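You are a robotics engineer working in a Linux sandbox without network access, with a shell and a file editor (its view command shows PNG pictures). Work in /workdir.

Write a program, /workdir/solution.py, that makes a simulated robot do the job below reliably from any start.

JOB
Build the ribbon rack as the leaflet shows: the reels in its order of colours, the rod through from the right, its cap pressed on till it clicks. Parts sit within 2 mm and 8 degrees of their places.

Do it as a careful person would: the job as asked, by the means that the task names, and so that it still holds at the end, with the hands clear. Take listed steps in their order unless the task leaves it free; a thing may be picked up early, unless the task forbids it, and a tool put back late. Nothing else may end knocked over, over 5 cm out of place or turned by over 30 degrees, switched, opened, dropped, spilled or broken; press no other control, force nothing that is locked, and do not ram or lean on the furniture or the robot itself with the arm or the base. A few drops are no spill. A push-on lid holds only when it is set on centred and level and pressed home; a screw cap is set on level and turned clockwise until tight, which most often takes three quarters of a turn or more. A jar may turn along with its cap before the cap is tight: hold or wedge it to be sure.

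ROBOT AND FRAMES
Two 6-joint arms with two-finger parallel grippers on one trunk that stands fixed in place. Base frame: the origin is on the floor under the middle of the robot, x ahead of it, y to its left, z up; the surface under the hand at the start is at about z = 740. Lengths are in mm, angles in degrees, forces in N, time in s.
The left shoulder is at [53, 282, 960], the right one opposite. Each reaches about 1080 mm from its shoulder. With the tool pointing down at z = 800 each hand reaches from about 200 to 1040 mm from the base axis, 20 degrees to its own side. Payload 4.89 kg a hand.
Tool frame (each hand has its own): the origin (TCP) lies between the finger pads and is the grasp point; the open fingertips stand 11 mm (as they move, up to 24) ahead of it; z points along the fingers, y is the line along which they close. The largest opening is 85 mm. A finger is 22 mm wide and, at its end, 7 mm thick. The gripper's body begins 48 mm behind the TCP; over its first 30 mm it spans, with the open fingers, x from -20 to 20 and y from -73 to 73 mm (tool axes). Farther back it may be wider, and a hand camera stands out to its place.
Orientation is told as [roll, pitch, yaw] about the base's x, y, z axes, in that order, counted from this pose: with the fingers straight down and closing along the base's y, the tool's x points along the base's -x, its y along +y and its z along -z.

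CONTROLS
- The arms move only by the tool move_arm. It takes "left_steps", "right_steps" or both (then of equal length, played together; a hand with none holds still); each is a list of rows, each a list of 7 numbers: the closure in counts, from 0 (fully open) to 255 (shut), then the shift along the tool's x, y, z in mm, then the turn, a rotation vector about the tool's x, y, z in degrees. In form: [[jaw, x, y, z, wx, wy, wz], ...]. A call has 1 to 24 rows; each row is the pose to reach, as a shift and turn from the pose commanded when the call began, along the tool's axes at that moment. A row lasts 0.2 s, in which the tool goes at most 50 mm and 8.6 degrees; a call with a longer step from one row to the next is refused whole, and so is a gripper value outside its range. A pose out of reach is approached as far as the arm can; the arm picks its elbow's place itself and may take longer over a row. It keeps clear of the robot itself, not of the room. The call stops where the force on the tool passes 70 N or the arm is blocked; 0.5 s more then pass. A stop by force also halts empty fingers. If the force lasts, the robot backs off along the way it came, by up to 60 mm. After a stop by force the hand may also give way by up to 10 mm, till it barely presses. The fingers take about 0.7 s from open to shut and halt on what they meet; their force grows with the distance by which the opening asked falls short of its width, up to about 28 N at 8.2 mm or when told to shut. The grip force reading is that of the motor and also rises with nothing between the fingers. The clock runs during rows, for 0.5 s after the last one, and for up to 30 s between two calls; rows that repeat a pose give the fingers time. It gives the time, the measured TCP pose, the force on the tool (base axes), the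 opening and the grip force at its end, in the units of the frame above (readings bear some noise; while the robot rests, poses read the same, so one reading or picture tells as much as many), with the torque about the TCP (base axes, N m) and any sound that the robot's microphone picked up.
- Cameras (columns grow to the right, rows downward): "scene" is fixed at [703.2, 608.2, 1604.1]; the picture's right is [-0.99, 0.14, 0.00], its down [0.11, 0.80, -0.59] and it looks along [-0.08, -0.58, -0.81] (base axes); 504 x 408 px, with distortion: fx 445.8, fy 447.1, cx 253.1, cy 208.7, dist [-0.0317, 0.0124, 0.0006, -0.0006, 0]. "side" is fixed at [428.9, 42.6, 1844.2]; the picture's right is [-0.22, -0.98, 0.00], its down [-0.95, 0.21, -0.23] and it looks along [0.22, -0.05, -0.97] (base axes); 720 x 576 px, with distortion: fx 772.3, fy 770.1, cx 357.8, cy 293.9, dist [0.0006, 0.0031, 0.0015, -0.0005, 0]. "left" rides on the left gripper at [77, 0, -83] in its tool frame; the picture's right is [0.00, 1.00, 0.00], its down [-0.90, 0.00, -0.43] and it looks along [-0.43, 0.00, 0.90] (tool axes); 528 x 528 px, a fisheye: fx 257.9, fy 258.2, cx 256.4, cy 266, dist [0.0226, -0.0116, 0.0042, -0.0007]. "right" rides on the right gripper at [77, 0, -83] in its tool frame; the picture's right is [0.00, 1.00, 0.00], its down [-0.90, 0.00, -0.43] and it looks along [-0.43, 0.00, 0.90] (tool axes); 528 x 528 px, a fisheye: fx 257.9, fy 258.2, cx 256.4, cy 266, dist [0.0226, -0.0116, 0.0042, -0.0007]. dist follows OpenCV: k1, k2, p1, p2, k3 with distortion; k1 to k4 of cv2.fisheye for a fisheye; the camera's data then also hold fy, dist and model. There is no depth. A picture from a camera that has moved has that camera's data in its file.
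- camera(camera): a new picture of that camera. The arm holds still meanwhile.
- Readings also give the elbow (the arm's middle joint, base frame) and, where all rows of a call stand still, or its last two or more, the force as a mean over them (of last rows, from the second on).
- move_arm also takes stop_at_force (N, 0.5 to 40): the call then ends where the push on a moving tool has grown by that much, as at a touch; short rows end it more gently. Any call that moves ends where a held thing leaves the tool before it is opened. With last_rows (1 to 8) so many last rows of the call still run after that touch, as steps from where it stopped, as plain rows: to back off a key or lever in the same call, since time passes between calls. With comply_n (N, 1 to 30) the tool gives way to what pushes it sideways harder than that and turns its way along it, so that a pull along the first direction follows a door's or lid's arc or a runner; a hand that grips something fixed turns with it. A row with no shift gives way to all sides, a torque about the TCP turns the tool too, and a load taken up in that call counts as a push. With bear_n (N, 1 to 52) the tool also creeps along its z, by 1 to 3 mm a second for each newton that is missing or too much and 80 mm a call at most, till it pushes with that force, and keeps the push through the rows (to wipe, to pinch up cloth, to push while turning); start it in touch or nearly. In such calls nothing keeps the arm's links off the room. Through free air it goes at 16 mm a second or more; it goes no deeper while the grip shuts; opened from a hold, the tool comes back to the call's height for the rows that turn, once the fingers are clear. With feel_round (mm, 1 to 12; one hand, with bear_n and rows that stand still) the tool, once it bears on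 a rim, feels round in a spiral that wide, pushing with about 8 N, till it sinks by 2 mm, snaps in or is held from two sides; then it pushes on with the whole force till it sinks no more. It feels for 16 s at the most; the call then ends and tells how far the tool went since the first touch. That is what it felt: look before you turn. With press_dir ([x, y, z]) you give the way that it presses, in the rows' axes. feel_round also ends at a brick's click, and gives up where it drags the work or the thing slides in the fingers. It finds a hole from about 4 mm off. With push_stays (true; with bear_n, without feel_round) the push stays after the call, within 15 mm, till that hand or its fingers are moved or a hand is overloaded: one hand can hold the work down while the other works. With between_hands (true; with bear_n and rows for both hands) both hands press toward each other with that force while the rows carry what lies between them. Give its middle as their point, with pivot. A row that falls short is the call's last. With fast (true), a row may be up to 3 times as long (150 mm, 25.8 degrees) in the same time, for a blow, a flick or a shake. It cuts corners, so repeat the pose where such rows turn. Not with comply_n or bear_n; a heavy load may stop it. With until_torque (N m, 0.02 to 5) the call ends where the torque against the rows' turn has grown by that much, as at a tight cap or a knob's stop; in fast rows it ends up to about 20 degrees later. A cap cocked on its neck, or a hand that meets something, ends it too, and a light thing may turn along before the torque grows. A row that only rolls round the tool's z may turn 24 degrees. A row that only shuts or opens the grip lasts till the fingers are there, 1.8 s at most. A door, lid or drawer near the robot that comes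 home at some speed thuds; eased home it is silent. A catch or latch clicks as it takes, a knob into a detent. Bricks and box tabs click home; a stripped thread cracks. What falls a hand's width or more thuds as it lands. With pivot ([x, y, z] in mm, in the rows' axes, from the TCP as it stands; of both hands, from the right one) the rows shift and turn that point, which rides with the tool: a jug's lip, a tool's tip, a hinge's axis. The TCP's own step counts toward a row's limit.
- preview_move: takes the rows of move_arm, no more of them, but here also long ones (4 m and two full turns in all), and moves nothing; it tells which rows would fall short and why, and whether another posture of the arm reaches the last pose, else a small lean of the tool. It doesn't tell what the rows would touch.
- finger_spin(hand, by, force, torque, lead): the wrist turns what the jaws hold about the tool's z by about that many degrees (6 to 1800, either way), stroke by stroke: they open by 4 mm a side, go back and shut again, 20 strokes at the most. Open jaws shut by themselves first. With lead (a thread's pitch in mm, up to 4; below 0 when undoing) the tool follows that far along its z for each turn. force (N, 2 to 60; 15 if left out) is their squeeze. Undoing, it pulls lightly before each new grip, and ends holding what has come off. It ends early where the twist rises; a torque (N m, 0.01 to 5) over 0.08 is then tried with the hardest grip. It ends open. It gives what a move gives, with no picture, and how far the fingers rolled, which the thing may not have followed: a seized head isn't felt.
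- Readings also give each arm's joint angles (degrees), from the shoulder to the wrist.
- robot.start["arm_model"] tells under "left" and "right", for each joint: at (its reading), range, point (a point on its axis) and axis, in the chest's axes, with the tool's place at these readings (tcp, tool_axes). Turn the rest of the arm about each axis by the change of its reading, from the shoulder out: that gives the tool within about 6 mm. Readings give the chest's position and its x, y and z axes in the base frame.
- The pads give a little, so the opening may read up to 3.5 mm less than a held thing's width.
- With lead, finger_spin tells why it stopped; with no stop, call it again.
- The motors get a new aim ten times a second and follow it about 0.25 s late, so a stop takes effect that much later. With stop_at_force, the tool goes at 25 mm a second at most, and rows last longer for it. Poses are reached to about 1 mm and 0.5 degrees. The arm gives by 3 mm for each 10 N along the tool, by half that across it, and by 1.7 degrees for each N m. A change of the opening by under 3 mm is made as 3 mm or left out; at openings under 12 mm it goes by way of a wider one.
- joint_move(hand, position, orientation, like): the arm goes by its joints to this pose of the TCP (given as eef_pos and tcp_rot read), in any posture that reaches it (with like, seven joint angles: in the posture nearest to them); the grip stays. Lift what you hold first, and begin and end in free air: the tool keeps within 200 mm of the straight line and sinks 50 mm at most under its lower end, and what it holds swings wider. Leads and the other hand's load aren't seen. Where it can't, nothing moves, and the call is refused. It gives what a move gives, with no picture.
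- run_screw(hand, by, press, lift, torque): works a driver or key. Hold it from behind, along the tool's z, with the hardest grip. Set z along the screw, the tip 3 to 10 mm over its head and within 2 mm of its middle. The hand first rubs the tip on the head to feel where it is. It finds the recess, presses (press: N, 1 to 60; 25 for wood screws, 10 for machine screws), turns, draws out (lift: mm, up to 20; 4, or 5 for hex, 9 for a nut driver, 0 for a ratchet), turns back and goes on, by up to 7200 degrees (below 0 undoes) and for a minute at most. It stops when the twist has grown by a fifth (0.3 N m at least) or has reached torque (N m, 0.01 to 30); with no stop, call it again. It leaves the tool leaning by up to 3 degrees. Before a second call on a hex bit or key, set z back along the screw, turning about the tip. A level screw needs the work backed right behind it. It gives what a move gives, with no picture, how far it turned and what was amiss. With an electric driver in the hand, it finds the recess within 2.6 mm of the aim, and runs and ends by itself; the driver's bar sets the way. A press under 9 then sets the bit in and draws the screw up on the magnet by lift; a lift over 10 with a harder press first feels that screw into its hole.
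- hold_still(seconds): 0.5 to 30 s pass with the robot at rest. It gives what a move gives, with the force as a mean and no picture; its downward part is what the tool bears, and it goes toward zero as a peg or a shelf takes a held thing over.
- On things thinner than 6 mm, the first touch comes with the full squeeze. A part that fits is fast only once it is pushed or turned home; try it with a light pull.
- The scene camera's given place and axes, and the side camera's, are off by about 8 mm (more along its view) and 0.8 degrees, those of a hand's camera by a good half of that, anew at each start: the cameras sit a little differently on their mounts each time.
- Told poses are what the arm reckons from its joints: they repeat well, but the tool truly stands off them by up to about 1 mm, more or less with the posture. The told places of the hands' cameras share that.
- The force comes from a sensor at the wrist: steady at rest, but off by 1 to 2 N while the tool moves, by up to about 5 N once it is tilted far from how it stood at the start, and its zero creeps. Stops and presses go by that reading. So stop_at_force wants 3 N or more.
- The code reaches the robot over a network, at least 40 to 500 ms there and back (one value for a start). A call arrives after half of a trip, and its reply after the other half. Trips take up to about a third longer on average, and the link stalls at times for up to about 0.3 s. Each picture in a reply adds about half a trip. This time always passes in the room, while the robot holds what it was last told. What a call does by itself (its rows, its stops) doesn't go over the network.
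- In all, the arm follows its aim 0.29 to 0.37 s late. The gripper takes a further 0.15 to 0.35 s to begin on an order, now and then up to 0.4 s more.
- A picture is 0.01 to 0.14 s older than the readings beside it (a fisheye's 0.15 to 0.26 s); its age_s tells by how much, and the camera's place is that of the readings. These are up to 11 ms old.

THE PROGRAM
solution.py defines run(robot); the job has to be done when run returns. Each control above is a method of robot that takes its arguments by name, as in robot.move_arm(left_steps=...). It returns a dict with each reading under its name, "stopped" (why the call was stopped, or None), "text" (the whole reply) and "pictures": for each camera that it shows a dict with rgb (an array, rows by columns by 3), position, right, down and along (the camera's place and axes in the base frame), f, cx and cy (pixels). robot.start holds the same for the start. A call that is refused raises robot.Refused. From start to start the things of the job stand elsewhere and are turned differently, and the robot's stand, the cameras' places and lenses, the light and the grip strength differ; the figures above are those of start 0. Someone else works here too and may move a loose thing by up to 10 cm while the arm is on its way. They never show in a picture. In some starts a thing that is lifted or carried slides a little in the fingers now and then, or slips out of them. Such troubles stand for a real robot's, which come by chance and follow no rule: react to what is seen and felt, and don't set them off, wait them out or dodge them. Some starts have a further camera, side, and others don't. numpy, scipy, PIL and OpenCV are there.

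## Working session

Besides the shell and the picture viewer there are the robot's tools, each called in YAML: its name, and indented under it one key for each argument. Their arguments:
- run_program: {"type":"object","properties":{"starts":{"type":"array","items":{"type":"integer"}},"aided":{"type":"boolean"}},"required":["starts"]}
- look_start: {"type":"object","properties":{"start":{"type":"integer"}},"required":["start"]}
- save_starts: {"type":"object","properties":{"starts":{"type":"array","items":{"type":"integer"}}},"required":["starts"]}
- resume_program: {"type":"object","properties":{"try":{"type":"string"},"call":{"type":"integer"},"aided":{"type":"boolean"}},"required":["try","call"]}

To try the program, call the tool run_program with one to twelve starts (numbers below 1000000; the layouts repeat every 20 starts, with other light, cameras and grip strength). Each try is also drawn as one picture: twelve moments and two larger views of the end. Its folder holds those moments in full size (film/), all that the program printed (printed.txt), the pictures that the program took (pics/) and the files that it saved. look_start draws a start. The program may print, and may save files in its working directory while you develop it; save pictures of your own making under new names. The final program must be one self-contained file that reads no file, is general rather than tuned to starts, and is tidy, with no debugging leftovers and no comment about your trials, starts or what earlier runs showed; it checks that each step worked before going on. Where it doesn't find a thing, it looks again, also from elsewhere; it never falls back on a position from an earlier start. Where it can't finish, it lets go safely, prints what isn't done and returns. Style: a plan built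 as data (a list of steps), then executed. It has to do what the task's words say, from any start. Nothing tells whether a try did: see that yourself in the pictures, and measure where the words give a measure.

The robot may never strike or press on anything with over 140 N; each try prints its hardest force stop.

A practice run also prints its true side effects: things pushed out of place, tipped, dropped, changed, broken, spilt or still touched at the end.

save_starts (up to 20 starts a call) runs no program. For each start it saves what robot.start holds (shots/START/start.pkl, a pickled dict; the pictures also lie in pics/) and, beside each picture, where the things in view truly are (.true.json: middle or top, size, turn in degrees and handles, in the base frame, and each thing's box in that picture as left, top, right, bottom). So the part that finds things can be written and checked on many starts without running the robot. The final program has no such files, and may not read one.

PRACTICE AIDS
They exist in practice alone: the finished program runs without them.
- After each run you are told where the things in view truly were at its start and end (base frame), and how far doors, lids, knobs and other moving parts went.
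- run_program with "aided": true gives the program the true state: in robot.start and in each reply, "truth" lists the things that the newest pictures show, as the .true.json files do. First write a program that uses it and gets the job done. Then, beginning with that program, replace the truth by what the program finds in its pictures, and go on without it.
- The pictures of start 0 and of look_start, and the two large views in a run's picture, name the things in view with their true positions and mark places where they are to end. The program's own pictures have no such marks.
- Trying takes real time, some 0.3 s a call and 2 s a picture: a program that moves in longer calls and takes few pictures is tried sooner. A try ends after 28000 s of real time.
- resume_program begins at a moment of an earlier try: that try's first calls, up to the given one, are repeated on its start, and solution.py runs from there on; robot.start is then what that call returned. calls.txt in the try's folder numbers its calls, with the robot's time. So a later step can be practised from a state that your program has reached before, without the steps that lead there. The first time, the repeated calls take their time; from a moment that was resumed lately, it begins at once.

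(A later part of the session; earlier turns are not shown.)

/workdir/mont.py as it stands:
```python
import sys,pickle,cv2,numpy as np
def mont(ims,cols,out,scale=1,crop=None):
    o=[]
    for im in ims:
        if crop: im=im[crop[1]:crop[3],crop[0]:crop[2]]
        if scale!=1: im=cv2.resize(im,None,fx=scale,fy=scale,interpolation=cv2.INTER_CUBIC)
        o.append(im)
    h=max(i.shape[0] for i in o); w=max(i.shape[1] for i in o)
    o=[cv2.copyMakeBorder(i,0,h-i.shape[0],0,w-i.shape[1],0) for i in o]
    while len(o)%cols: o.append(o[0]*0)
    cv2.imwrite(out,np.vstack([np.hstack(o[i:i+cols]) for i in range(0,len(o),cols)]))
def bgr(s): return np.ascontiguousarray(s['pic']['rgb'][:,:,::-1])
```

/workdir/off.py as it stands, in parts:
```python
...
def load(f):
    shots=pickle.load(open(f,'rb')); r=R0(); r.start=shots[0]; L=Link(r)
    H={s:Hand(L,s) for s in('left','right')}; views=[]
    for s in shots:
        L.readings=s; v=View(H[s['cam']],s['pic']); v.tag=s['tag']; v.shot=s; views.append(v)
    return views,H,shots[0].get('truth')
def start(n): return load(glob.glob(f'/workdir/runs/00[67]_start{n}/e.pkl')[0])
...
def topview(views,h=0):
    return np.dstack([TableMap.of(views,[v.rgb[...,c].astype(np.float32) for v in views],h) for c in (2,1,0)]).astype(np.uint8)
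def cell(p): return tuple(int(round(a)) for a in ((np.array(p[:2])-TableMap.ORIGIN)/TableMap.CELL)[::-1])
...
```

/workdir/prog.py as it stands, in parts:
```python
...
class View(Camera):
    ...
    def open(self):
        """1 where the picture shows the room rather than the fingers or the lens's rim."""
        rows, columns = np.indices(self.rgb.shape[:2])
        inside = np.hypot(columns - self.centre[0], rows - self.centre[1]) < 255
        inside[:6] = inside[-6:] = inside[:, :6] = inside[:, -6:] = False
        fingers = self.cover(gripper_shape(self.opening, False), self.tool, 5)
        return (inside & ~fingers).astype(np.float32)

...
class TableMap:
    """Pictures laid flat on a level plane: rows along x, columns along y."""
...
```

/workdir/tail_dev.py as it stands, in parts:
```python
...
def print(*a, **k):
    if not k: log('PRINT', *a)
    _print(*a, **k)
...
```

View /workdir/v/a.png

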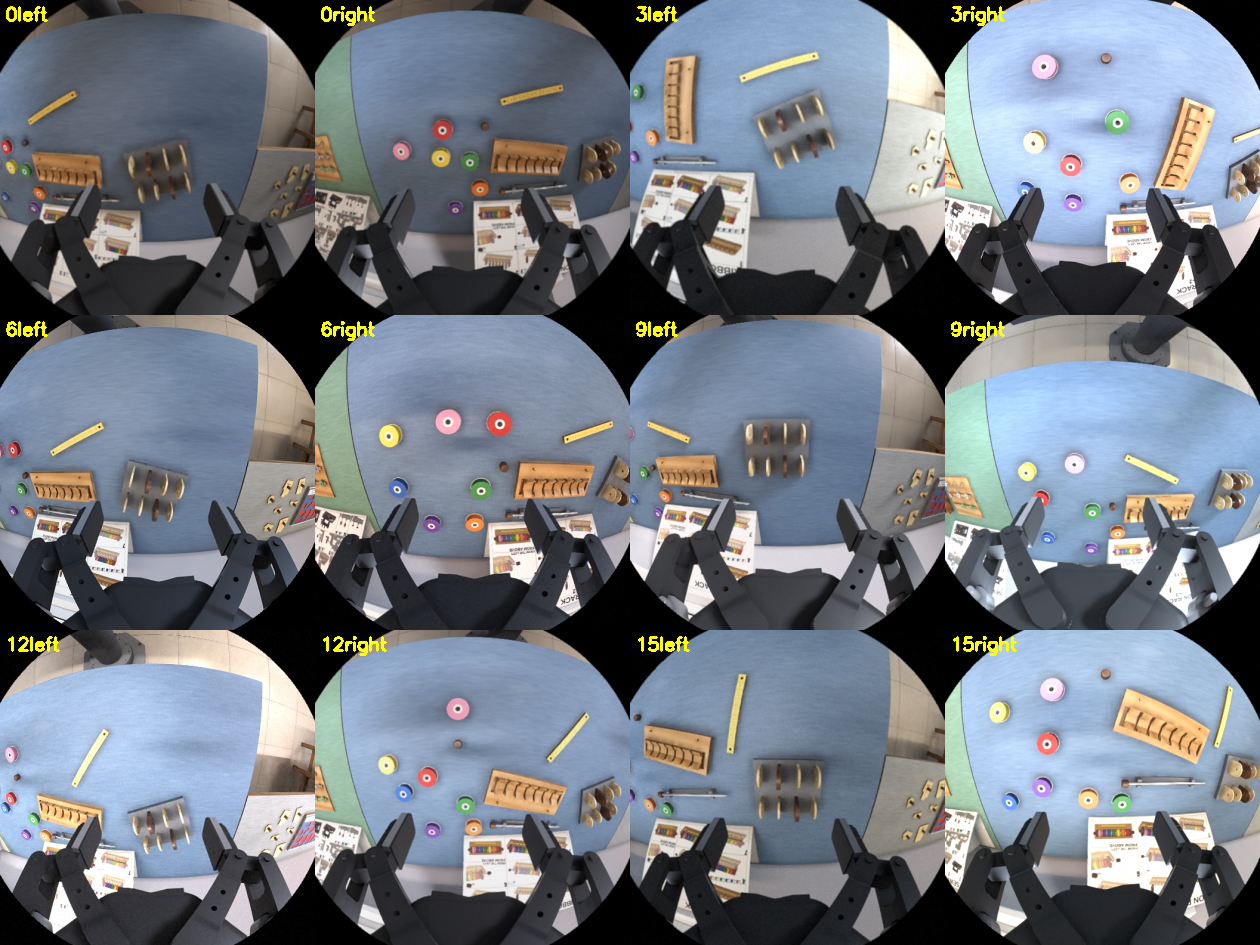

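```bash
cd /workdir && cat src/80_steps.py src/90_plan.py
```

```text
# --------------------------------------------------------------------------
# The steps. Each one checks its own result and raises Setback if it is wrong.
# --------------------------------------------------------------------------
LIGHT_GUARD = 4.0                   # N, less than it takes to shove the full rack
HARDEST_PRESS = 52.0                # N on the cap
CLOSEST_PRESS = 294.0               # mm between the hands; any closer, and there is no cap between them


def spot(bench, thing, views):
    """Finds a thing that lies in its usual way."""
    guesses = bench.search(thing, views, thing.kind.rests[:1])
    if guesses and guesses[0].merit > SURE:
        bench.note(thing, guesses[0].pose)
    else:
        bench.find(thing)


def survey(bench):
    """Finds the table and the kit, and calibrates the hands' cameras on the base."""
    things = bench.things
    for thing in things.values():
        thing.pose, thing.leeway = thing.pose if thing is bench.room else None, None
    views = bench.overview()
    middle, foot = find_table(views)
    bench.table = middle[0] - 390, foot[0] + 170, middle[1] - 585, middle[1] + 585
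    bench.note(bench.room, on_table(*foot, 0))
    spot(bench, bench.base, views)
    angles = (-80, 25), (-35, 50), (0, 5), (45, 35), (90, 15)
    close = (bench.look_at(hand, bench.base.middle, 230, yaw if hand is bench.right else -yaw, slant)
             for hand in (bench.right, bench.left) for yaw, slant in angles)
    bench.note(bench.base, calibrate(bench.hands, close, bench.base, [bench.room]))

    full = Thing("holder", FULL_HOLDER, "wood")
    spot(bench, full, views)
    bench.note(things["holder"], full.pose)
    sort_plates(bench, [full.pose @ pose(slot) for slot in HOLDER_SLOTS], views)
    sort_reels(bench, views)
    spot(bench, things["ruler"], views)
    spot(bench, things["rod"], views)
    rod = things["rod"].pose
    bench.note(things["stand"], on_table(*place(rod, (-116, 0, 0))[:2], heading(rod)))
    spot(bench, things["cap"], views)


def sort_plates(bench, slots, views):
    """The two darkest plates in the holder are the cheeks."""
    search = Search(Thing("plate", DIVIDER), views, [])

    def lightness(slot):
        top = place(slot, np.c_[np.zeros(12), arc(14, (0, 48), step=30)])
        return np.median([sample(views[v].tones, views[v].project(top))[:, 2] for v in search.best_views(top[0], 3)])

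    slots = sorted(slots, key=lightness)
    for kind, own in ((CHEEK, slots[:2]), (DIVIDER, slots[2:])):
        plates = [thing for thing in bench.things.values() if thing.kind is kind]
        for plate, slot in zip(plates, sorted(own, key=lambda slot: slot[1, 3])):
            bench.note(plate, slot, LOOSE)


def name_reels(bench, errors):
    """The reel that each of some sightings is, given their colour errors; no reel is named twice."""
    table = np.array([list(row.values()) for row in errors]).reshape(-1, len(RIBBONS))
    return {row: bench.reels[column] for row, column in zip(*linear_sum_assignment(table ** 2))}


def sort_reels(bench, views):
    """Finds the reels by their shape, then tells them apart by colour."""
    any_reel, found = Thing("reel", REEL), []
    for guess in bench.search(any_reel, views, REEL.rests[:1]):
        if guess.merit > SURE and all(gap(guess.pose, other)[0] > 40 for other in found):
            found.append(guess.pose)
    search = Search(any_reel, views, [])
    for row, reel in name_reels(bench, [search.colour_errors(at) for at in found]).items():
        bench.note(reel, found[row])
    for reel in bench.reels:
        if reel.leeway is None:
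            bench.find(reel)


def well_placed(at):
    return abs(wrap(heading(at) + 90)) < 20 and 500 < at[0, 3] < 790 and abs(at[1, 3]) < 160 and at[2, 2] > 0.999


def face_base(bench):
    """Stands the base with its pegs toward the robot, where both hands reach both of its ends."""
    base = bench.base
    if well_placed(base.pose):
        return
    skyline = bench.skyline(base)
    footprint = np.array(list(itertools.product(np.linspace(-1, 1, 27), np.linspace(-1, 1, 11), [0])))

    def crowding(at):
        return sum(weight * sample(skyline, TableMap.cells(place(at, footprint * (127 + margin, 53 + margin, 0)))).any()
                   for margin, weight in ((0, 1e4), (15, 150), (35, 80)))

    places = itertools.starmap(on_table, itertools.product(range(520, 760, 15), range(-135, 136, 15), (-102, -90, -78)))
    goal = min(places, key=lambda at: crowding(at) + gap(at, on_table(640, 0, -90))[0] + 5 * abs(heading(at) + 90))
    errand = BASE.pinches[0], [goal], 18 * Z
    grip = take(bench, base, *errand)
    if grip:
        set_down(bench, grip.hand, goal)
    else:
        move_aside(bench, base, lambda at: choose_grip(bench, base, at, *errand))
    if not well_placed(base.pose):
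        raise Setback("the base does not face the robot")


def hand_for(bench, x):
    return bench.right if x > 0 else bench.left


def rack_views(bench, x):
    """Pictures of the rack about a place along it, from the front and from above."""
    x = np.clip(x, -80, 80)
    target, ahead = place(bench.base.pose, (x, AXIS_Y, AXIS_Z)), heading(bench.base.pose) + 90
    views = [bench.look_at(hand_for(bench, x), target, 215, ahead + yaw, slant)
             for yaw, slant in ((x / 5, 50), (0, 8))]
    bench.sight(bench.base, views, 2, 1)
    return views


def is_seated(bench, thing, views):
    """Looks whether a part is in its seat, with more pictures where the given ones leave a doubt."""
    if not (views and bench.shows_in_rack(thing, views) and sits(bench, thing)):
        if not bench.shows_in_rack(thing, rack_views(bench, thing.home[0, 3])):
            bench.lose(thing)
    seated = thing.leeway is not None and sits(bench, thing)
    thing.seat = inverse(bench.base.pose) @ thing.pose if seated else None
    return seated


def check_seat(bench, thing, views=None):
    if not is_seated(bench, thing, views):
        bench.done.discard(thing.name)
        raise Setback(f"the {thing.name} does not sit in its place")


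def leaning(bench, thing):
    """A plate that has jammed aslant in its slot would stand in the way of the reels to come."""
    only_plates = all(part.kind in PLATES for part in bench.riders(bench.base))
    return only_plates and seat_error(bench, thing)[1] > 2


def clear_seat(bench, thing):
    """Lays out on the table any reel that has got into another one's place."""
    for other in bench.known(thing):
        if other.kind is thing.kind is REEL and gap(other.pose, bench.base.pose @ thing.home)[0] < 20:
            move_aside(bench, other, lambda at: abs(at[2, 0]) > 0.9)


def seat_part(bench, thing):
    """Sets a cheek, a divider, a reel or the ruler into the base."""
    if sits(bench, thing, (4, 4, 4)) and is_seated(bench, thing, None) and not leaning(bench, thing):
        return
    for _ in range(3):
        clear_seat(bench, thing)
        grip = fetch(bench, thing)
        let_in(bench, grip)
        thing.pose = bench.base.pose @ thing.home
        views = [release(bench, grip.hand, LOOSE)]
        bench.sight(bench.base, views, 2, 1)
        check_seat(bench, thing, views)
        if not leaning(bench, thing):
            return


def thirds(parts):
    """The middle of each third of the rack, and the parts that belong there."""
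    return [(x, [part for part in parts if abs(part.home[0, 3] - x) < 41]) for x in (-80, 0, 80)]


def inspect(bench):
    """Looks the whole rack over; the step of a part that is amiss comes due again."""
    seats, errors = [], []
    for x, parts in thirds(bench.riders(bench.base)):
        views = rack_views(bench, x)
        for part in parts:
            check_seat(bench, part, views)
            if leaning(bench, part):
                bench.done.discard(part.name)
            if part.kind is REEL:
                seats.append(part.seat)
                errors.append(bench.searcher(part, views).colour_errors(part.pose))
    mistaken = {reel: seats[row] for row, reel in name_reels(bench, errors).items() if reel.seat is not seats[row]}
    for reel, seat in mistaken.items():
        bench.lose(reel)
        bench.note(reel, bench.base.pose @ seat, LOOSE)
    if mistaken:
        raise Setback("the reels are not in the leaflet's order")


def rack_x(bench, at):
    return (inverse(bench.base.pose) @ at)[0, 3]


def watch_rod(bench, hand):
    """Pictures of the rod's way in, by the hand that holds it and by the other one."""
    mouth = place(bench.base.pose, (CHEEK_FACE + 30, AXIS_Y, AXIS_Z))
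    ahead, watcher = heading(bench.base.pose) + 90, bench.other(hand)
    views = [bench.look_at(watcher, mouth, 220, ahead + yaw, slant) for yaw, slant in ((-40, 20), (-15, 62))]
    return views + [hand.look()]


def tip_inside(bench, rod):
    x, y, z = place(inverse(bench.base.pose) @ rod.pose, -ROD_LENGTH * X)
    return -200 < x < CHEEK_FACE + 3 and np.hypot(y - AXIS_Y, z - AXIS_Z) < 14


def feed_rod(bench, grip):
    """Leads the held rod through the holes as far as the fingers can go; the other hand watches the base."""
    hand, rod, watcher = grip.hand, grip.hand.load, bench.other(grip.hand)
    stages = np.linspace(ROD_LENGTH - 15, grip.short, 4)
    for nudge in 2 * NUDGES:
        out = min(ROD.approach[0], rack_x(bench, rod.pose) - CHEEK_FACE)
        line_up(bench, grip, (out, *nudge), lambda: watch_rod(bench, hand))
        bench.look_at(watcher, place(bench.base.pose, (-50, 0, 30)), 240, heading(bench.base.pose) + 80, 45)
        aims, before = [tool_at(bench, grip, (stage, *nudge)) for stage in stages if stage < out], bench.base.pose
        for aim in aims:
            stopped = hand.move(aim, mm=5, guard=LIGHT_GUARD)
            bench.sight(bench.base, [watcher.look()], 5, 1)
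            if stopped or not close_by(before, bench.base.pose, 3, 1):
                break
        if rack_x(bench, rod.pose) - CHEEK_FACE < ROD.short + 3:
            return
        hand.move(shifted(hand.tool, 25 * rod.pose[:3, 0]), mm=5)
    raise Setback("the rod does not pass the holes")


def upright(bench, hand, x, z):
    """The tool pointing down over the rod's axis, with the camera toward the middle of the rack."""
    outward = 1 if hand is bench.right else -1
    return bench.base.pose @ pose((x, AXIS_Y, z), np.diag([-outward, outward, -1.0]))


def pusher(bench, hand, x):
    """The tool's pose with the side of the shut fingers at x on the rod's axis."""
    return upright(bench, hand, x, AXIS_Z + fingertip(0) - 11) @ pose(-11 * X)


def push_knob(bench):
    """The right hand's shut fingers push the rod's knob up to the cheek, and stay behind it."""
    hand, rod = bench.right, bench.things["rod"]
    hand.set_jaw(0)
    bench.travel(hand, pusher(bench, hand, rack_x(bench, rod.pose) + KNOB_LENGTH + 12))
    hand.move(pusher(bench, hand, CHEEK_FACE + KNOB_LENGTH - 1.5), mm=4, guard=LIGHT_GUARD)
    rod.pose = bench.base.pose @ pose((rack_x(bench, hand.tool) - 11 - KNOB_LENGTH, AXIS_Y, ROD_Z))


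def step_back(bench, hand):
    """Draws pushing fingers back from the rack's end and lifts them."""
    back = hand.tool @ pose(-10 * X)
    hand.move(back, shifted(back, 60 * Z), mm=15)


def thread_rod(bench, rod):
    """Leads the rod in from the right and pushes it home."""
    if not sits(bench, rod, (ROD.short + 10, 2, 3)):
        grip = fetch(bench, rod, [bench.right])
        hand = grip.hand
        if tip_inside(bench, rod):
            hand.move(tool_at(bench, grip, (rack_x(bench, rod.pose) - CHEEK_FACE, 0, 0)), mm=3)
        else:
            bench.travel(hand, tool_at(bench, grip, ROD.approach))
        try:
            feed_rod(bench, grip)
        except Setback:
            if hand.load:
                depth = CHEEK_FACE + ROD.approach[0] - rack_x(bench, rod.pose)
                hand.move(shifted(hand.tool, max(0, depth) * rod.pose[:3, 0]), mm=5)
            raise
        release(bench, hand, LOOSE)
    push_knob(bench)
    step_back(bench, bench.right)
    check_seat(bench, rod)


def start_cap(bench, cap):
    """Takes the cap and slips it over the rod's tip, with the other hand behind the knob."""
    grip = fetch(bench, cap, [bench.left])
    bench.travel(grip.hand, tool_at(bench, grip, CAP.approach))
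    push_knob(bench)
    bench.right.backing = True
    for nudge in 2 * NUDGES:
        line_up(bench, grip, np.add(CAP.approach, (0, *nudge)))
        grip.hand.move(tool_at(bench, grip, (-grip.short, *nudge)), mm=2.5, guard=GUARD)
        if seat_error(bench, cap)[0][0] > -CAP.short:
            return release(bench, grip.hand, LOOSE)
        grip.hand.move(tool_at(bench, grip, (CAP.approach[0], *nudge)), mm=5)
    raise Setback("the cap does not go over the rod")


def squeeze(bench):
    """Both hands' shut fingers close in on cap and knob till the cap clicks, then draw back."""
    link, axis = bench.left.link, bench.base.pose[:3, 0]

    def advance(mm):
        link.call("move_arm", **{f"{hand.side}_steps": [[SHUT, mm, 0, 0, 0, 0, 0]] * 2 for hand in bench.hands})
        return np.subtract(bench.right.reading("force"), bench.left.reading("force")) @ axis / 2

    unloaded, gone = advance(-2), 0
    while not link.clicked and gone < 26 and gap(bench.left.tool, bench.right.tool)[0] > CLOSEST_PRESS:
        gone += 0.8
        if abs(advance(0.8) - unloaded) > HARDEST_PRESS:
            break
    advance(-gone - 5)


def press_cap(bench, cap):
    """Sets the cap on the rod's left end and presses it on till it clicks."""
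    hand = bench.left
    if sits(bench, cap, (CAP.short + 3, 1, 1)):
        push_knob(bench)
        bench.right.backing = True
    else:
        start_cap(bench, cap)
    if not bench.shows_in_rack(cap, rack_views(bench, -CHEEK_X)):
        bench.lose(cap)
        raise Setback("the cap has not stayed on the rod")
    hand.set_jaw(0)
    bench.travel(hand, pusher(bench, hand, rack_x(bench, cap.pose) - CAP_LENGTH - 10))
    hand.move(pusher(bench, hand, -CHEEK_FACE - CAP_LENGTH), mm=2.5, guard=3)
    squeeze(bench)
    bench.right.backing = False
    for pressing in bench.hands:
        step_back(bench, pressing)
    check_seat(bench, cap)
    if not hand.link.clicked:
        raise Setback("the cap has not clicked")


def slide(bench, part):
    """Takes a reel, or the cap with the rod, by its rim and slides it along the axis to its place."""
    hand, width = hand_for(bench, part.home[0, 3]), part.kind.pinches[0].width
    beside, height = -19 * (part.kind is CAP), AXIS_Z + fingertip(width) - 9
    tool = upright(bench, hand, rack_x(bench, part.pose) + beside, height)
    hand.set_jaw(width + 12)
    bench.travel(hand, shifted(tool, 45 * Z))
    if not hand.move(tool, mm=5, guard=GUARD):
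        hand.fingers(width - 3)
        hand.move(upright(bench, hand, part.home[0, 3] + beside, height + 0.4), mm=1)
        hand.fingers(width + 10)
    hand.move(shifted(hand.tool, 45 * Z), mm=20)


def centre_parts(bench):
    """Brings back the rod and the reels where threading and pressing have shifted them."""
    for x, parts in thirds([thing for thing in bench.things.values() if thing.kind in (CAP, REEL)]):
        for _ in range(5):
            views = rack_views(bench, x)
            astray = [p for p in parts if bench.shows_in_rack(p, views) and abs(seat_error(bench, p)[0][0]) > 1.1]
            if not astray:
                break
            for part in reversed(astray):
                slide(bench, part)
        else:
            raise Setback(f"the {astray[0].name} does not stay in its place")


# --------------------------------------------------------------------------
# The plan, in the leaflet's order
# --------------------------------------------------------------------------
@dataclass
class Step:
    title: str                      # for a part, its name
    action: callable
    seat: np.ndarray = None         # the part's place in the rack


PLAN = [
    Step("finding the kit", survey),
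    Step("standing the base", face_base),
    Step("left cheek", seat_part, pose((-CHEEK_X, AXIS_Y, SLOT_FLOOR))),
    Step("right cheek", seat_part, pose((CHEEK_X, AXIS_Y, SLOT_FLOOR))),
    *(Step(f"divider {n}", seat_part, pose(((n - 3.5) * PITCH, AXIS_Y, SLOT_FLOOR))) for n in range(1, 7)),
    Step("the check before the reels", inspect),
    *(Step(f"{colour} reel", seat_part, pose(((n - 3) * PITCH, AXIS_Y, AXIS_Z))) for n, colour in enumerate(RIBBONS)),
    Step("the check before the rod", inspect),
    Step("rod", thread_rod, pose((CHEEK_FACE, AXIS_Y, ROD_Z))),
    Step("cap", press_cap, pose((-CHEEK_FACE - 1.7, AXIS_Y, ROD_Z))),
    Step("ruler", seat_part, pose((0, PEG_Y, BASE_TOP))),
    Step("centring rod and reels", centre_parts),
]
ATTEMPTS = 12


def free_hands(bench):
    for hand in bench.hands:
        hand.backing = False
        hand.move(shifted(hand.tool, max(0, TABLE + 140 - hand.tool[2, 3]) * Z), mm=25)
    for hand in bench.hands:
        if hand.load:
            put_away(bench, hand)


def recover(bench):
    """After a setback: lifts the hands, empties the fingers and finds what is lost."""
    free_hands(bench)
    if PLAN[0].title in bench.done:
        for thing in bench.things.values():
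            if thing.leeway is None:
                bench.find(thing)


def withdraw(bench):
    with contextlib.suppress(Setback):
        free_hands(bench)
    for hand in bench.hands:
        with contextlib.suppress(Setback):
            bench.park(hand)


def carry_out(bench, step):
    if step.seat is None:
        step.action(bench)
    else:
        bench.things[step.title].home = step.seat
        step.action(bench, bench.things[step.title])
    bench.done.add(step.title)


def run(robot):
    bench, setbacks, troubled = Bench(robot), collections.Counter(), False
    while due := [step for step in PLAN if step.title not in bench.done]:
        if setbacks[due[0].title] == ATTEMPTS:
            break
        try:
            if troubled:
                recover(bench)
            carry_out(bench, due[0])
            troubled = False
        except Setback as setback:
            print(f"{due[0].title}: {setback}")
            setbacks[due[0].title] += 1
            troubled = True
    withdraw(bench)
    print("not done: " + ", ".join(step.title for step in due) if due else "the rack is built")
```

```bash
cd /workdir && export OMP_NUM_THREADS=1 OPENBLAS_NUM_THREADS=1 && cat ov.py off.py | head -80; cat tail_dev.py
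```

```text
# usage: ov.py RUN n1 n2 ... [-c crop] [-r raw]; draws the program's world on its pictures
from off import *
import json
from PIL import Image
def states(run):
    f=open(f'/workdir/runs/{run}/states.pkl','rb'); S={}
    while True:
        try: n,s=pickle.load(f); S[n]=s
        except EOFError: return S
def bench_at(s):
    r=R0(); r.start=s['readings']; b=Bench(r); b.table=s['table']
    for k,v in s['things'].items(): b.things[k].__dict__.update(v)
    for h in b.hands: h.__dict__.update(s['hands'][h.side]); h.load=h.load and b.things[h.load]; h.pinch=h.pinch and Pinch(**h.pinch) if hasattr(h,"pinch") and isinstance(h.pinch,dict) else None
    return b
def view_at(run,n,S,b=None):
    cams=[int(l.split()[0]) for l in open(f'/workdir/runs/{run}/calls.txt') if 'camera' in l]
    files=sorted(glob.glob(f'/workdir/runs/{run}/pics/*.png'),key=lambda f:int(f.split('/')[-1].split('_')[0]))
    f=files[cams.index(n)-len(cams)]
    j=json.load(open(f[:-4]+'.json')); j['rgb']=np.array(Image.open(f).convert('RGB')); side=f[:-4].split('_')[-1]
    own=bench_at(S[n]); v=View(getattr(own,side),j)
    if b: v.hand=getattr(b,side)
    return own,v
if __name__=='__main__':
    run=glob.glob(f'/workdir/runs/{sys.argv[1]}*')[0].split('/')[-1]; S=states(run); ims=[]
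    args=sys.argv[2:]; raw='-r' in args; full='-f' in args
    for n in [int(a) for a in args if a[0]!='-']:
        b,v=view_at(run,n,S)
        im=draw(v,[] if raw else [(t.shape,t.pose) for t in b.known(b.room)],scale=2)
        im=cv2.resize(im,None,fx=.62,fy=.62,interpolation=cv2.INTER_AREA) if full else im[300:940,200:840]
        cv2.putText(im,str(n),(5,20),0,.7,(0,255,255),2); ims.append(im)
    k=min(len(ims),3 if len(ims)!=4 else 2)
    while len(ims)%k: ims.append(ims[0]*0)
    cv2.imwrite('/workdir/v/a.png',np.vstack([np.hstack(ims[i:i+k]) for i in range(0,len(ims),k)]))
# offline helpers
from prog import *
import pickle,glob,time,sys
from mont import mont
np.set_printoptions(precision=2,suppress=True,linewidth=170)
class R0: pass
def load(f):
    shots=pickle.load(open(f,'rb')); r=R0(); r.start=shots[0]; L=Link(r)
    H={s:Hand(L,s) for s in('left','right')}; views=[]
    for s in shots:
        L.readings=s; v=View(H[s['cam']],s['pic']); v.tag=s['tag']; v.shot=s; views.append(v)
    return views,H,shots[0].get('truth')
def start(n): return load(glob.glob(f'/workdir/runs/00[67]_start{n}/e.pkl')[0])
def draw(v,things,scale=2,crop=False,others=(),col=(0,255,0)):
    im=cv2.resize(v.rgb[:,:,::-1],None,fx=scale,fy=scale,interpolation=cv2.INTER_CUBIC); P=[]
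    for i,(sh,T) in enumerate(things):
        idx=v.shown(sh,T,[t for j,t in enumerate(things) if j!=i]+list(others))
        for p in (v.project(place(T,sh.points[idx]))+.5)*scale-.5:
            cv2.circle(im,tuple(int(round(a*4)) for a in p),3,col,-1,cv2.LINE_AA,2); P.append(p)
    if crop and P:
        P=np.array(P); lo=np.maximum(P.min(0)-crop,0).astype(int); hi=(P.max(0)+crop).astype(int); im=im[lo[1]:hi[1],lo[0]:hi[0]]
    return im
def topview(views,h=0):
    return np.dstack([TableMap.of(views,[v.rgb[...,c].astype(np.float32) for v in views],h) for c in (2,1,0)]).astype(np.uint8)
def cell(p): return tuple(int(round(a)) for a in ((np.array(p[:2])-TableMap.ORIGIN)/TableMap.CELL)[::-1])
def calibrated(n):
    V,H,T=start(n); c=pickle.load(open(f'/workdir/v/cal{n}.pkl','rb'))
    for k,h in H.items(): h.mount,h.offset=c['cal'][k]
    m,f=c['m'],c['f']
    known=[Thing('room',ROOM,pose=on_table(*f,0)),Thing('base',BASE,'wood',c['base'])]
    return V,H,T,known,TableMap.area(m[0]-390,f[0]+170,m[1]-585,m[1]+585)
# ---- dev tail ----
import pickle, time, os, json, traceback, sys
np.set_printoptions(precision=1, suppress=True, linewidth=200)
CFG = json.load(open('/workdir/cfg.json')); CFG = CFG.get(os.getcwd().split('start')[-1], CFG)
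LOG = open('log.txt', 'w'); STATES = open('states.pkl', 'wb')
D = type('D', (), dict(n=0, bench=None, t=0.0, truth=None, cpu=0))
def log(*a): print(f'[{D.n} {D.t:.0f}s]', *a, file=LOG, flush=True)
def dump(b):
    return dict(table=b.table, done=set(b.done), things={k: {f: getattr(t, f) for f in ('pose', 'leeway', 'seat', 'home')} for k, t in b.things.items()},
                hands={h.side: dict(mount=h.mount, offset=h.offset, jaw=h.jaw, load=h.load and h.load.name, held=h.held, pinch=h.pinch and dict(vars(h.pinch)), backing=h.backing) for h in b.hands},
                readings={k: v for k, v in b.left.link.readings.items() if k not in ('pictures',)})
def restore(b, s):
    b.table = s['table']; b.done = s.get('done', set())
    for k, v in s['things'].items(): b.things[k].__dict__.update(v)
    for h in b.hands:
        h.__dict__.update(s['hands'][h.side]); h.load = h.load and b.things[h.load]; h.pinch = h.pinch and Pinch(**h.pinch)
_call = Link.call
RNG = np.random.default_rng(int(os.getcwd().split('start')[-1]) + CFG.get('seed', 0))
DROPS = {}   # rows of carrying before the fingers open
for word, (count, rows) in CFG.get('drops', {}).items():
    names = [p.title for p in PLAN if p.seat is not None and word in p.title]
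    for name in RNG.permutation(names)[:count]: DROPS[str(name)] = RNG.uniform(0.05, 1) * rows
def fumble(a):
    for h in D.bench.hands:
        rows = a.get(h.side + '_steps')
        if rows and h.load and h.load.name in DROPS and ('stop_at_force' not in a or h.load.kind is ROD):
            name = h.load.name; i = max(1, int(DROPS[name]) + 1); DROPS[name] -= len(rows)
            if i < min(len(rows), 13):
                del DROPS[name]; jaw = int(max(0, 255 * (1 - (h.pinch.width + 16) / 85)))
                on = (rows[i:i + 3] + [rows[:i + 3][-1]] * 5)[:5]
                a[h.side + '_steps'] = rows[:i] + [[jaw, *r[1:]] for r in on] + [[255, *on[-1][1:]]] * 5
                a.pop('stop_at_force', None)
                return True
def call(self, control, **a):
    if D.bench: pickle.dump((D.n, dump(D.bench)), STATES); STATES.flush()
    fumbled = control == 'move_arm' and D.bench and fumble(a)
    r = _call(self, control, **a); D.n += 1; D.t = r.get('time', D.t)
    if fumbled: r['stopped'] = 'practice drop'
    if control == 'camera': D.truth = r.get('truth')
    heard = [l for l in r['text'].split('\n') if 'heard' in l or 'sound' in l]
    if r.get('stopped') or heard or ('left_steps' in a and 'right_steps' in a):
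        sides = [s for s in ('left', 'right') if s + '_steps' in a]
        log('  !', (r.get('stopped') or '')[:75], heard, *[(s, np.array(r[s + '_eef_pos']), np.array(r[s + '_force'])) for s in sides])
    return r
Link.call = call
def versus(t):
    names = {'base': 'rack base'}
    own = names.get(t.name) or {CHEEK: 'end cheek', DIVIDER: 'divider', REEL: 'ribbon reel'}.get(t.kind)
    c = [np.array(q['centre']) for q in (D.truth or []) if q['name'] == own and 'centre' in q]
    if not c or t.pose is None: return ''
    e = min((t.middle - q for q in c), key=norm)
    return f'err{e}'
_near = Search.near
def near(self, at, *a, **k):
    t = time.process_time(); g = _near(self, at, *a, **k); D.last = f'm{g.merit:.2f} q{g.quality:.2f} n{g.support} moved{place(g.pose, g.shape.middle) - place(at, g.shape.middle)} {gap(g.pose, at)[1]:.1f}deg cpu{time.process_time() - t:.1f}'
    return g
Search.near = near
def wrapm(cls, name, after):
    f = getattr(cls, name) if cls else globals()[name]
    def g(*a, **k):
        r = None
        try:
            r = f(*a, **k); return r
        finally:
            try: after(r, *a, **k)
            except Exception as e: log('logfail', name, repr(e))
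    if cls: setattr(cls, name, g)
    else: globals()[name] = g
wrapm(Bench, 'shows', lambda r, b, t, *a, **k: log('  sight', t.name, D.last, versus(t)))
wrapm(Bench, 'shows_held', lambda r, b, h, *a: log('  held', h.load.name, D.last, versus(h.load), 'w', h.width))
wrapm(Bench, 'search', lambda r, b, t, v, rests, *a, **k: log('  search', t.name, len(v), 'views', 'rests' if rests else 'free', *[f'{g.merit:.2f}{g.pose[:3, 3].round()}' for g in r[:3]]))
wrapm(Bench, 'find', lambda r, b, t: log('  find', t.name, t.leeway is not None, versus(t)))
wrapm(None, 'choose_grip', lambda g, b, t, at, p, *a, **k: at is t.pose and log('  grip', t.name, f'w{p.width}+{p.slack}', g and f"{g.hand.side} c{g.cost:.1f} t{tilt(g.start @ g.tool):.0f}/{tilt(g.goal @ g.tool):.0f} s{g.short:.0f}"))
wrapm(Hand, 'fingers', lambda r, h, o: log('  fingers', h.side, o, '->', h.width))
_print = print
def print(*a, **k):
    if not k: log('PRINT', *a)
    _print(*a, **k)
_init = Bench.__init__
def init(self, robot):
    _init(self, robot); D.bench = self
    res = CFG.get('resume')
    if res:
        f = open(f"/workdir/runs/{res['try']}/states.pkl", 'rb')
        while True:
            n, s = pickle.load(f)
            if n == res['call']: break
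        restore(self, s); D.n = n
        for p in PLAN:
            if p.seat is not None and p.title in self.done: self.things[p.title].home = p.seat
        self.left.link.clicked = 'cap' in self.done
        if 'step' in res: self.done = {p.title for p in PLAN[:[p.title for p in PLAN].index(res['step'])]}
    if CFG.get('until'): PLAN[:] = PLAN[:[p.title for p in PLAN].index(CFG['until']) + 1]
Bench.__init__ = init
_carry = carry_out
def carry_out(b, step):
    log('STEP', step.title, f'cpu {time.process_time():.0f}'); return _carry(b, step)
wrapm(Bench, 'in_rack', lambda g, b, t, v: log('  in_rack', t.name, len(v), f'q{g.quality:.2f} n{g.support}', place(inverse(b.base.pose) @ g.pose, t.shape.middle) - place(t.home, t.shape.middle)))
def mislabel(r, b, v):
    log('  reels', *[(t.paint, t.pose[:2, 3].round()) for t in b.reels])
    for cyc in CFG.get('swap', []):
        ts = [b.things[c + ' reel'] for c in cyc]; ps = [t.pose for t in ts]
        for t, p in zip(ts, ps[1:] + ps[:1]): t.pose = p
wrapm(None, 'sort_reels', mislabel)
wrapm(Bench, 'viewpoint', lambda r, b, h, *a: r is None and log('  no viewpoint', h.side, *a))
_run = run
def run(robot):
    try: _run(robot)
    except Exception:
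        log(traceback.format_exc()); _print('CRASH', traceback.format_exc()[-300:])
    if D.bench: pickle.dump((D.n, dump(D.bench)), STATES); STATES.flush()
    log('END', f'cpu {time.process_time():.0f} rss {__import__("resource").getrusage(0).ru_maxrss >> 10}')
```

```bash
cd /workdir && export OMP_NUM_THREADS=1 OPENBLAS_NUM_THREADS=1 && python3 - <<'E'
from off import *
ims=[]
TableMap.ORIGIN=np.array([100.,-1200.]); TableMap.SIZE=(560,1200)
for n in (41,46,49,55):
    V,H,T=start(n); c=pickle.load(open(f'/workdir/v/cal{n}.pkl','rb')); m,f=c['m'],c['f']
    im=topview([v for v in V if v.tag=='survey']).copy()
    for dy in(-600,600): cv2.line(im,cell((100,f[1]+dy)),cell((1200,f[1]+dy)),(0,255,255),1)
    for dx in(0,-60): cv2.line(im,cell((f[0]+dx,-1200)),cell((f[0]+dx,1200)),(0,0,255),1)
    ims.append(im[60:520]); print(n,m,f)
out=np.vstack(ims); cv2.imwrite('v/a.png',cv2.resize(out,None,fx=.8,fy=.8,interpolation=cv2.INTER_AREA))
E
```

```text
41 [630.   2.] [832.   0.]
46 [676.   4.] [896.  10.]
49 [726. -52.] [934. -44.]
55 [676. -94.] [886. -98.]
```

View /workdir/v/a.png

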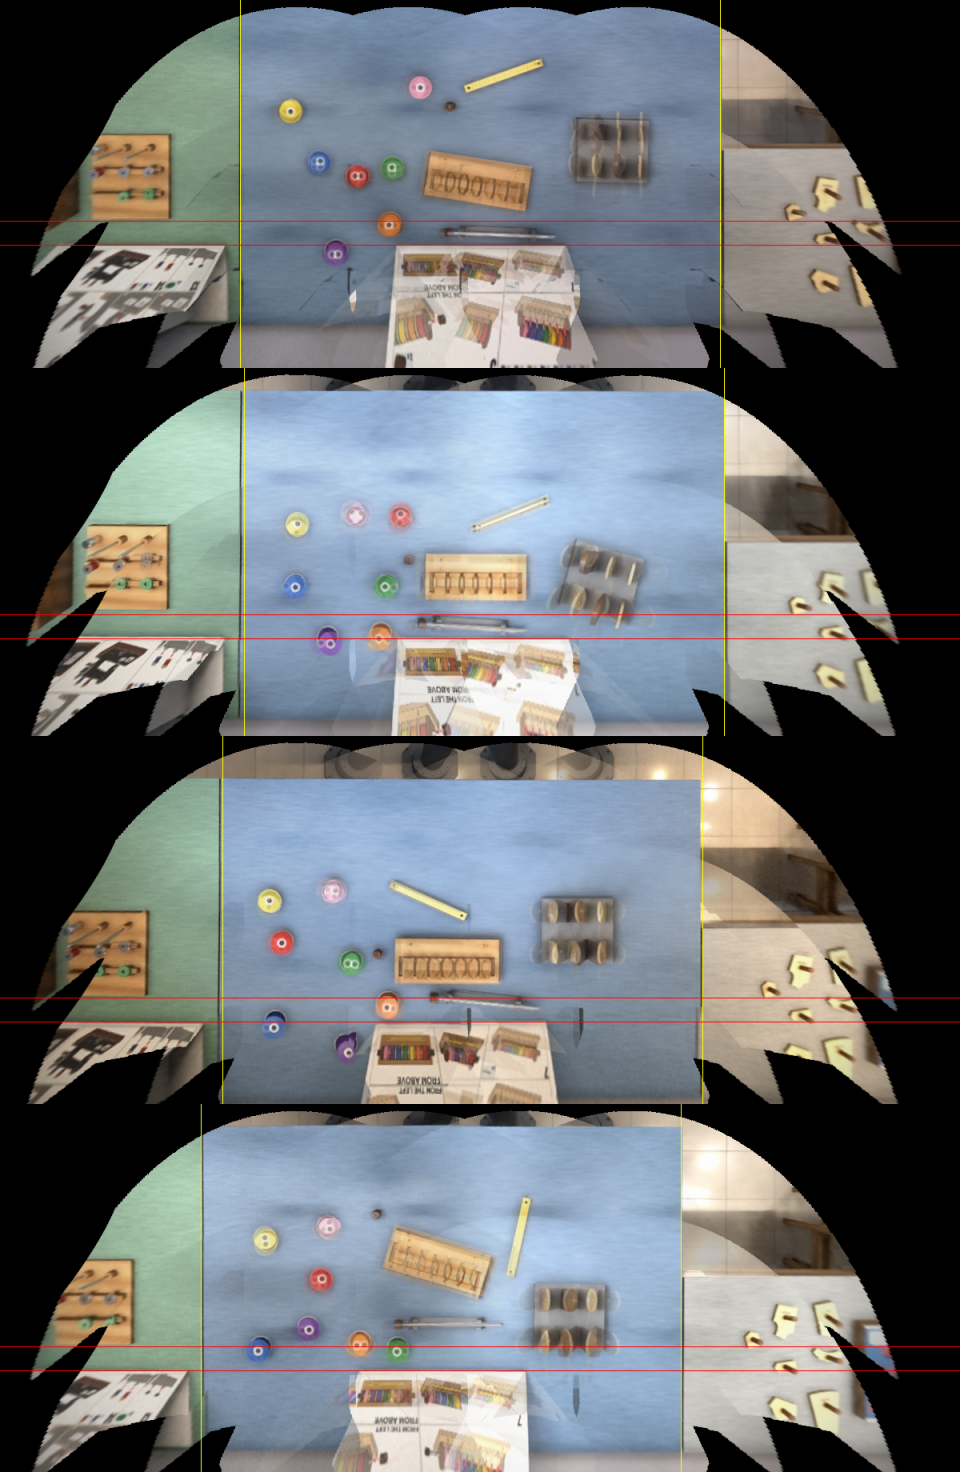

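```bash
cd /workdir && export OMP_NUM_THREADS=1 OPENBLAS_NUM_THREADS=1 && cat ed.py && cat runs/0[123]*/log.txt | grep '  !' | sed -e 's/^[^!]*! //' -e 's/row [0-9]*/row N/' -e 's/(\(left\|right\) hand)//' | cut -c1-58 | sed -e "s/\[.*//" | sort | uniq -c | sort -rn | head -20; python3 --version
```

```text
def sub(p,*pairs):
    p='/workdir/src/'+[f for f in __import__('os').listdir('/workdir/src') if f.startswith(p)][0]; s=open(p).read()
    for a,b in zip(pairs[::2],pairs[1::2]):
        if isinstance(a,tuple):
            i=s.index(a[0]); j=s.index(a[1],i+1) if a[1] else len(s); s=s[:i]+b+s[j:]
        else:
            assert s.count(a)==1,(s.count(a),a); s=s.replace(a,b)
    open(p,'w').write(s)
    541  
    386 stopped in row N : the force on the tool changed by as muc
    150 practice drop 
     35 stopped in row N : the held thing left the tool; the comma
      3 stopped in row N : the force on the tool passed its limit 
Python 3.13.15
```

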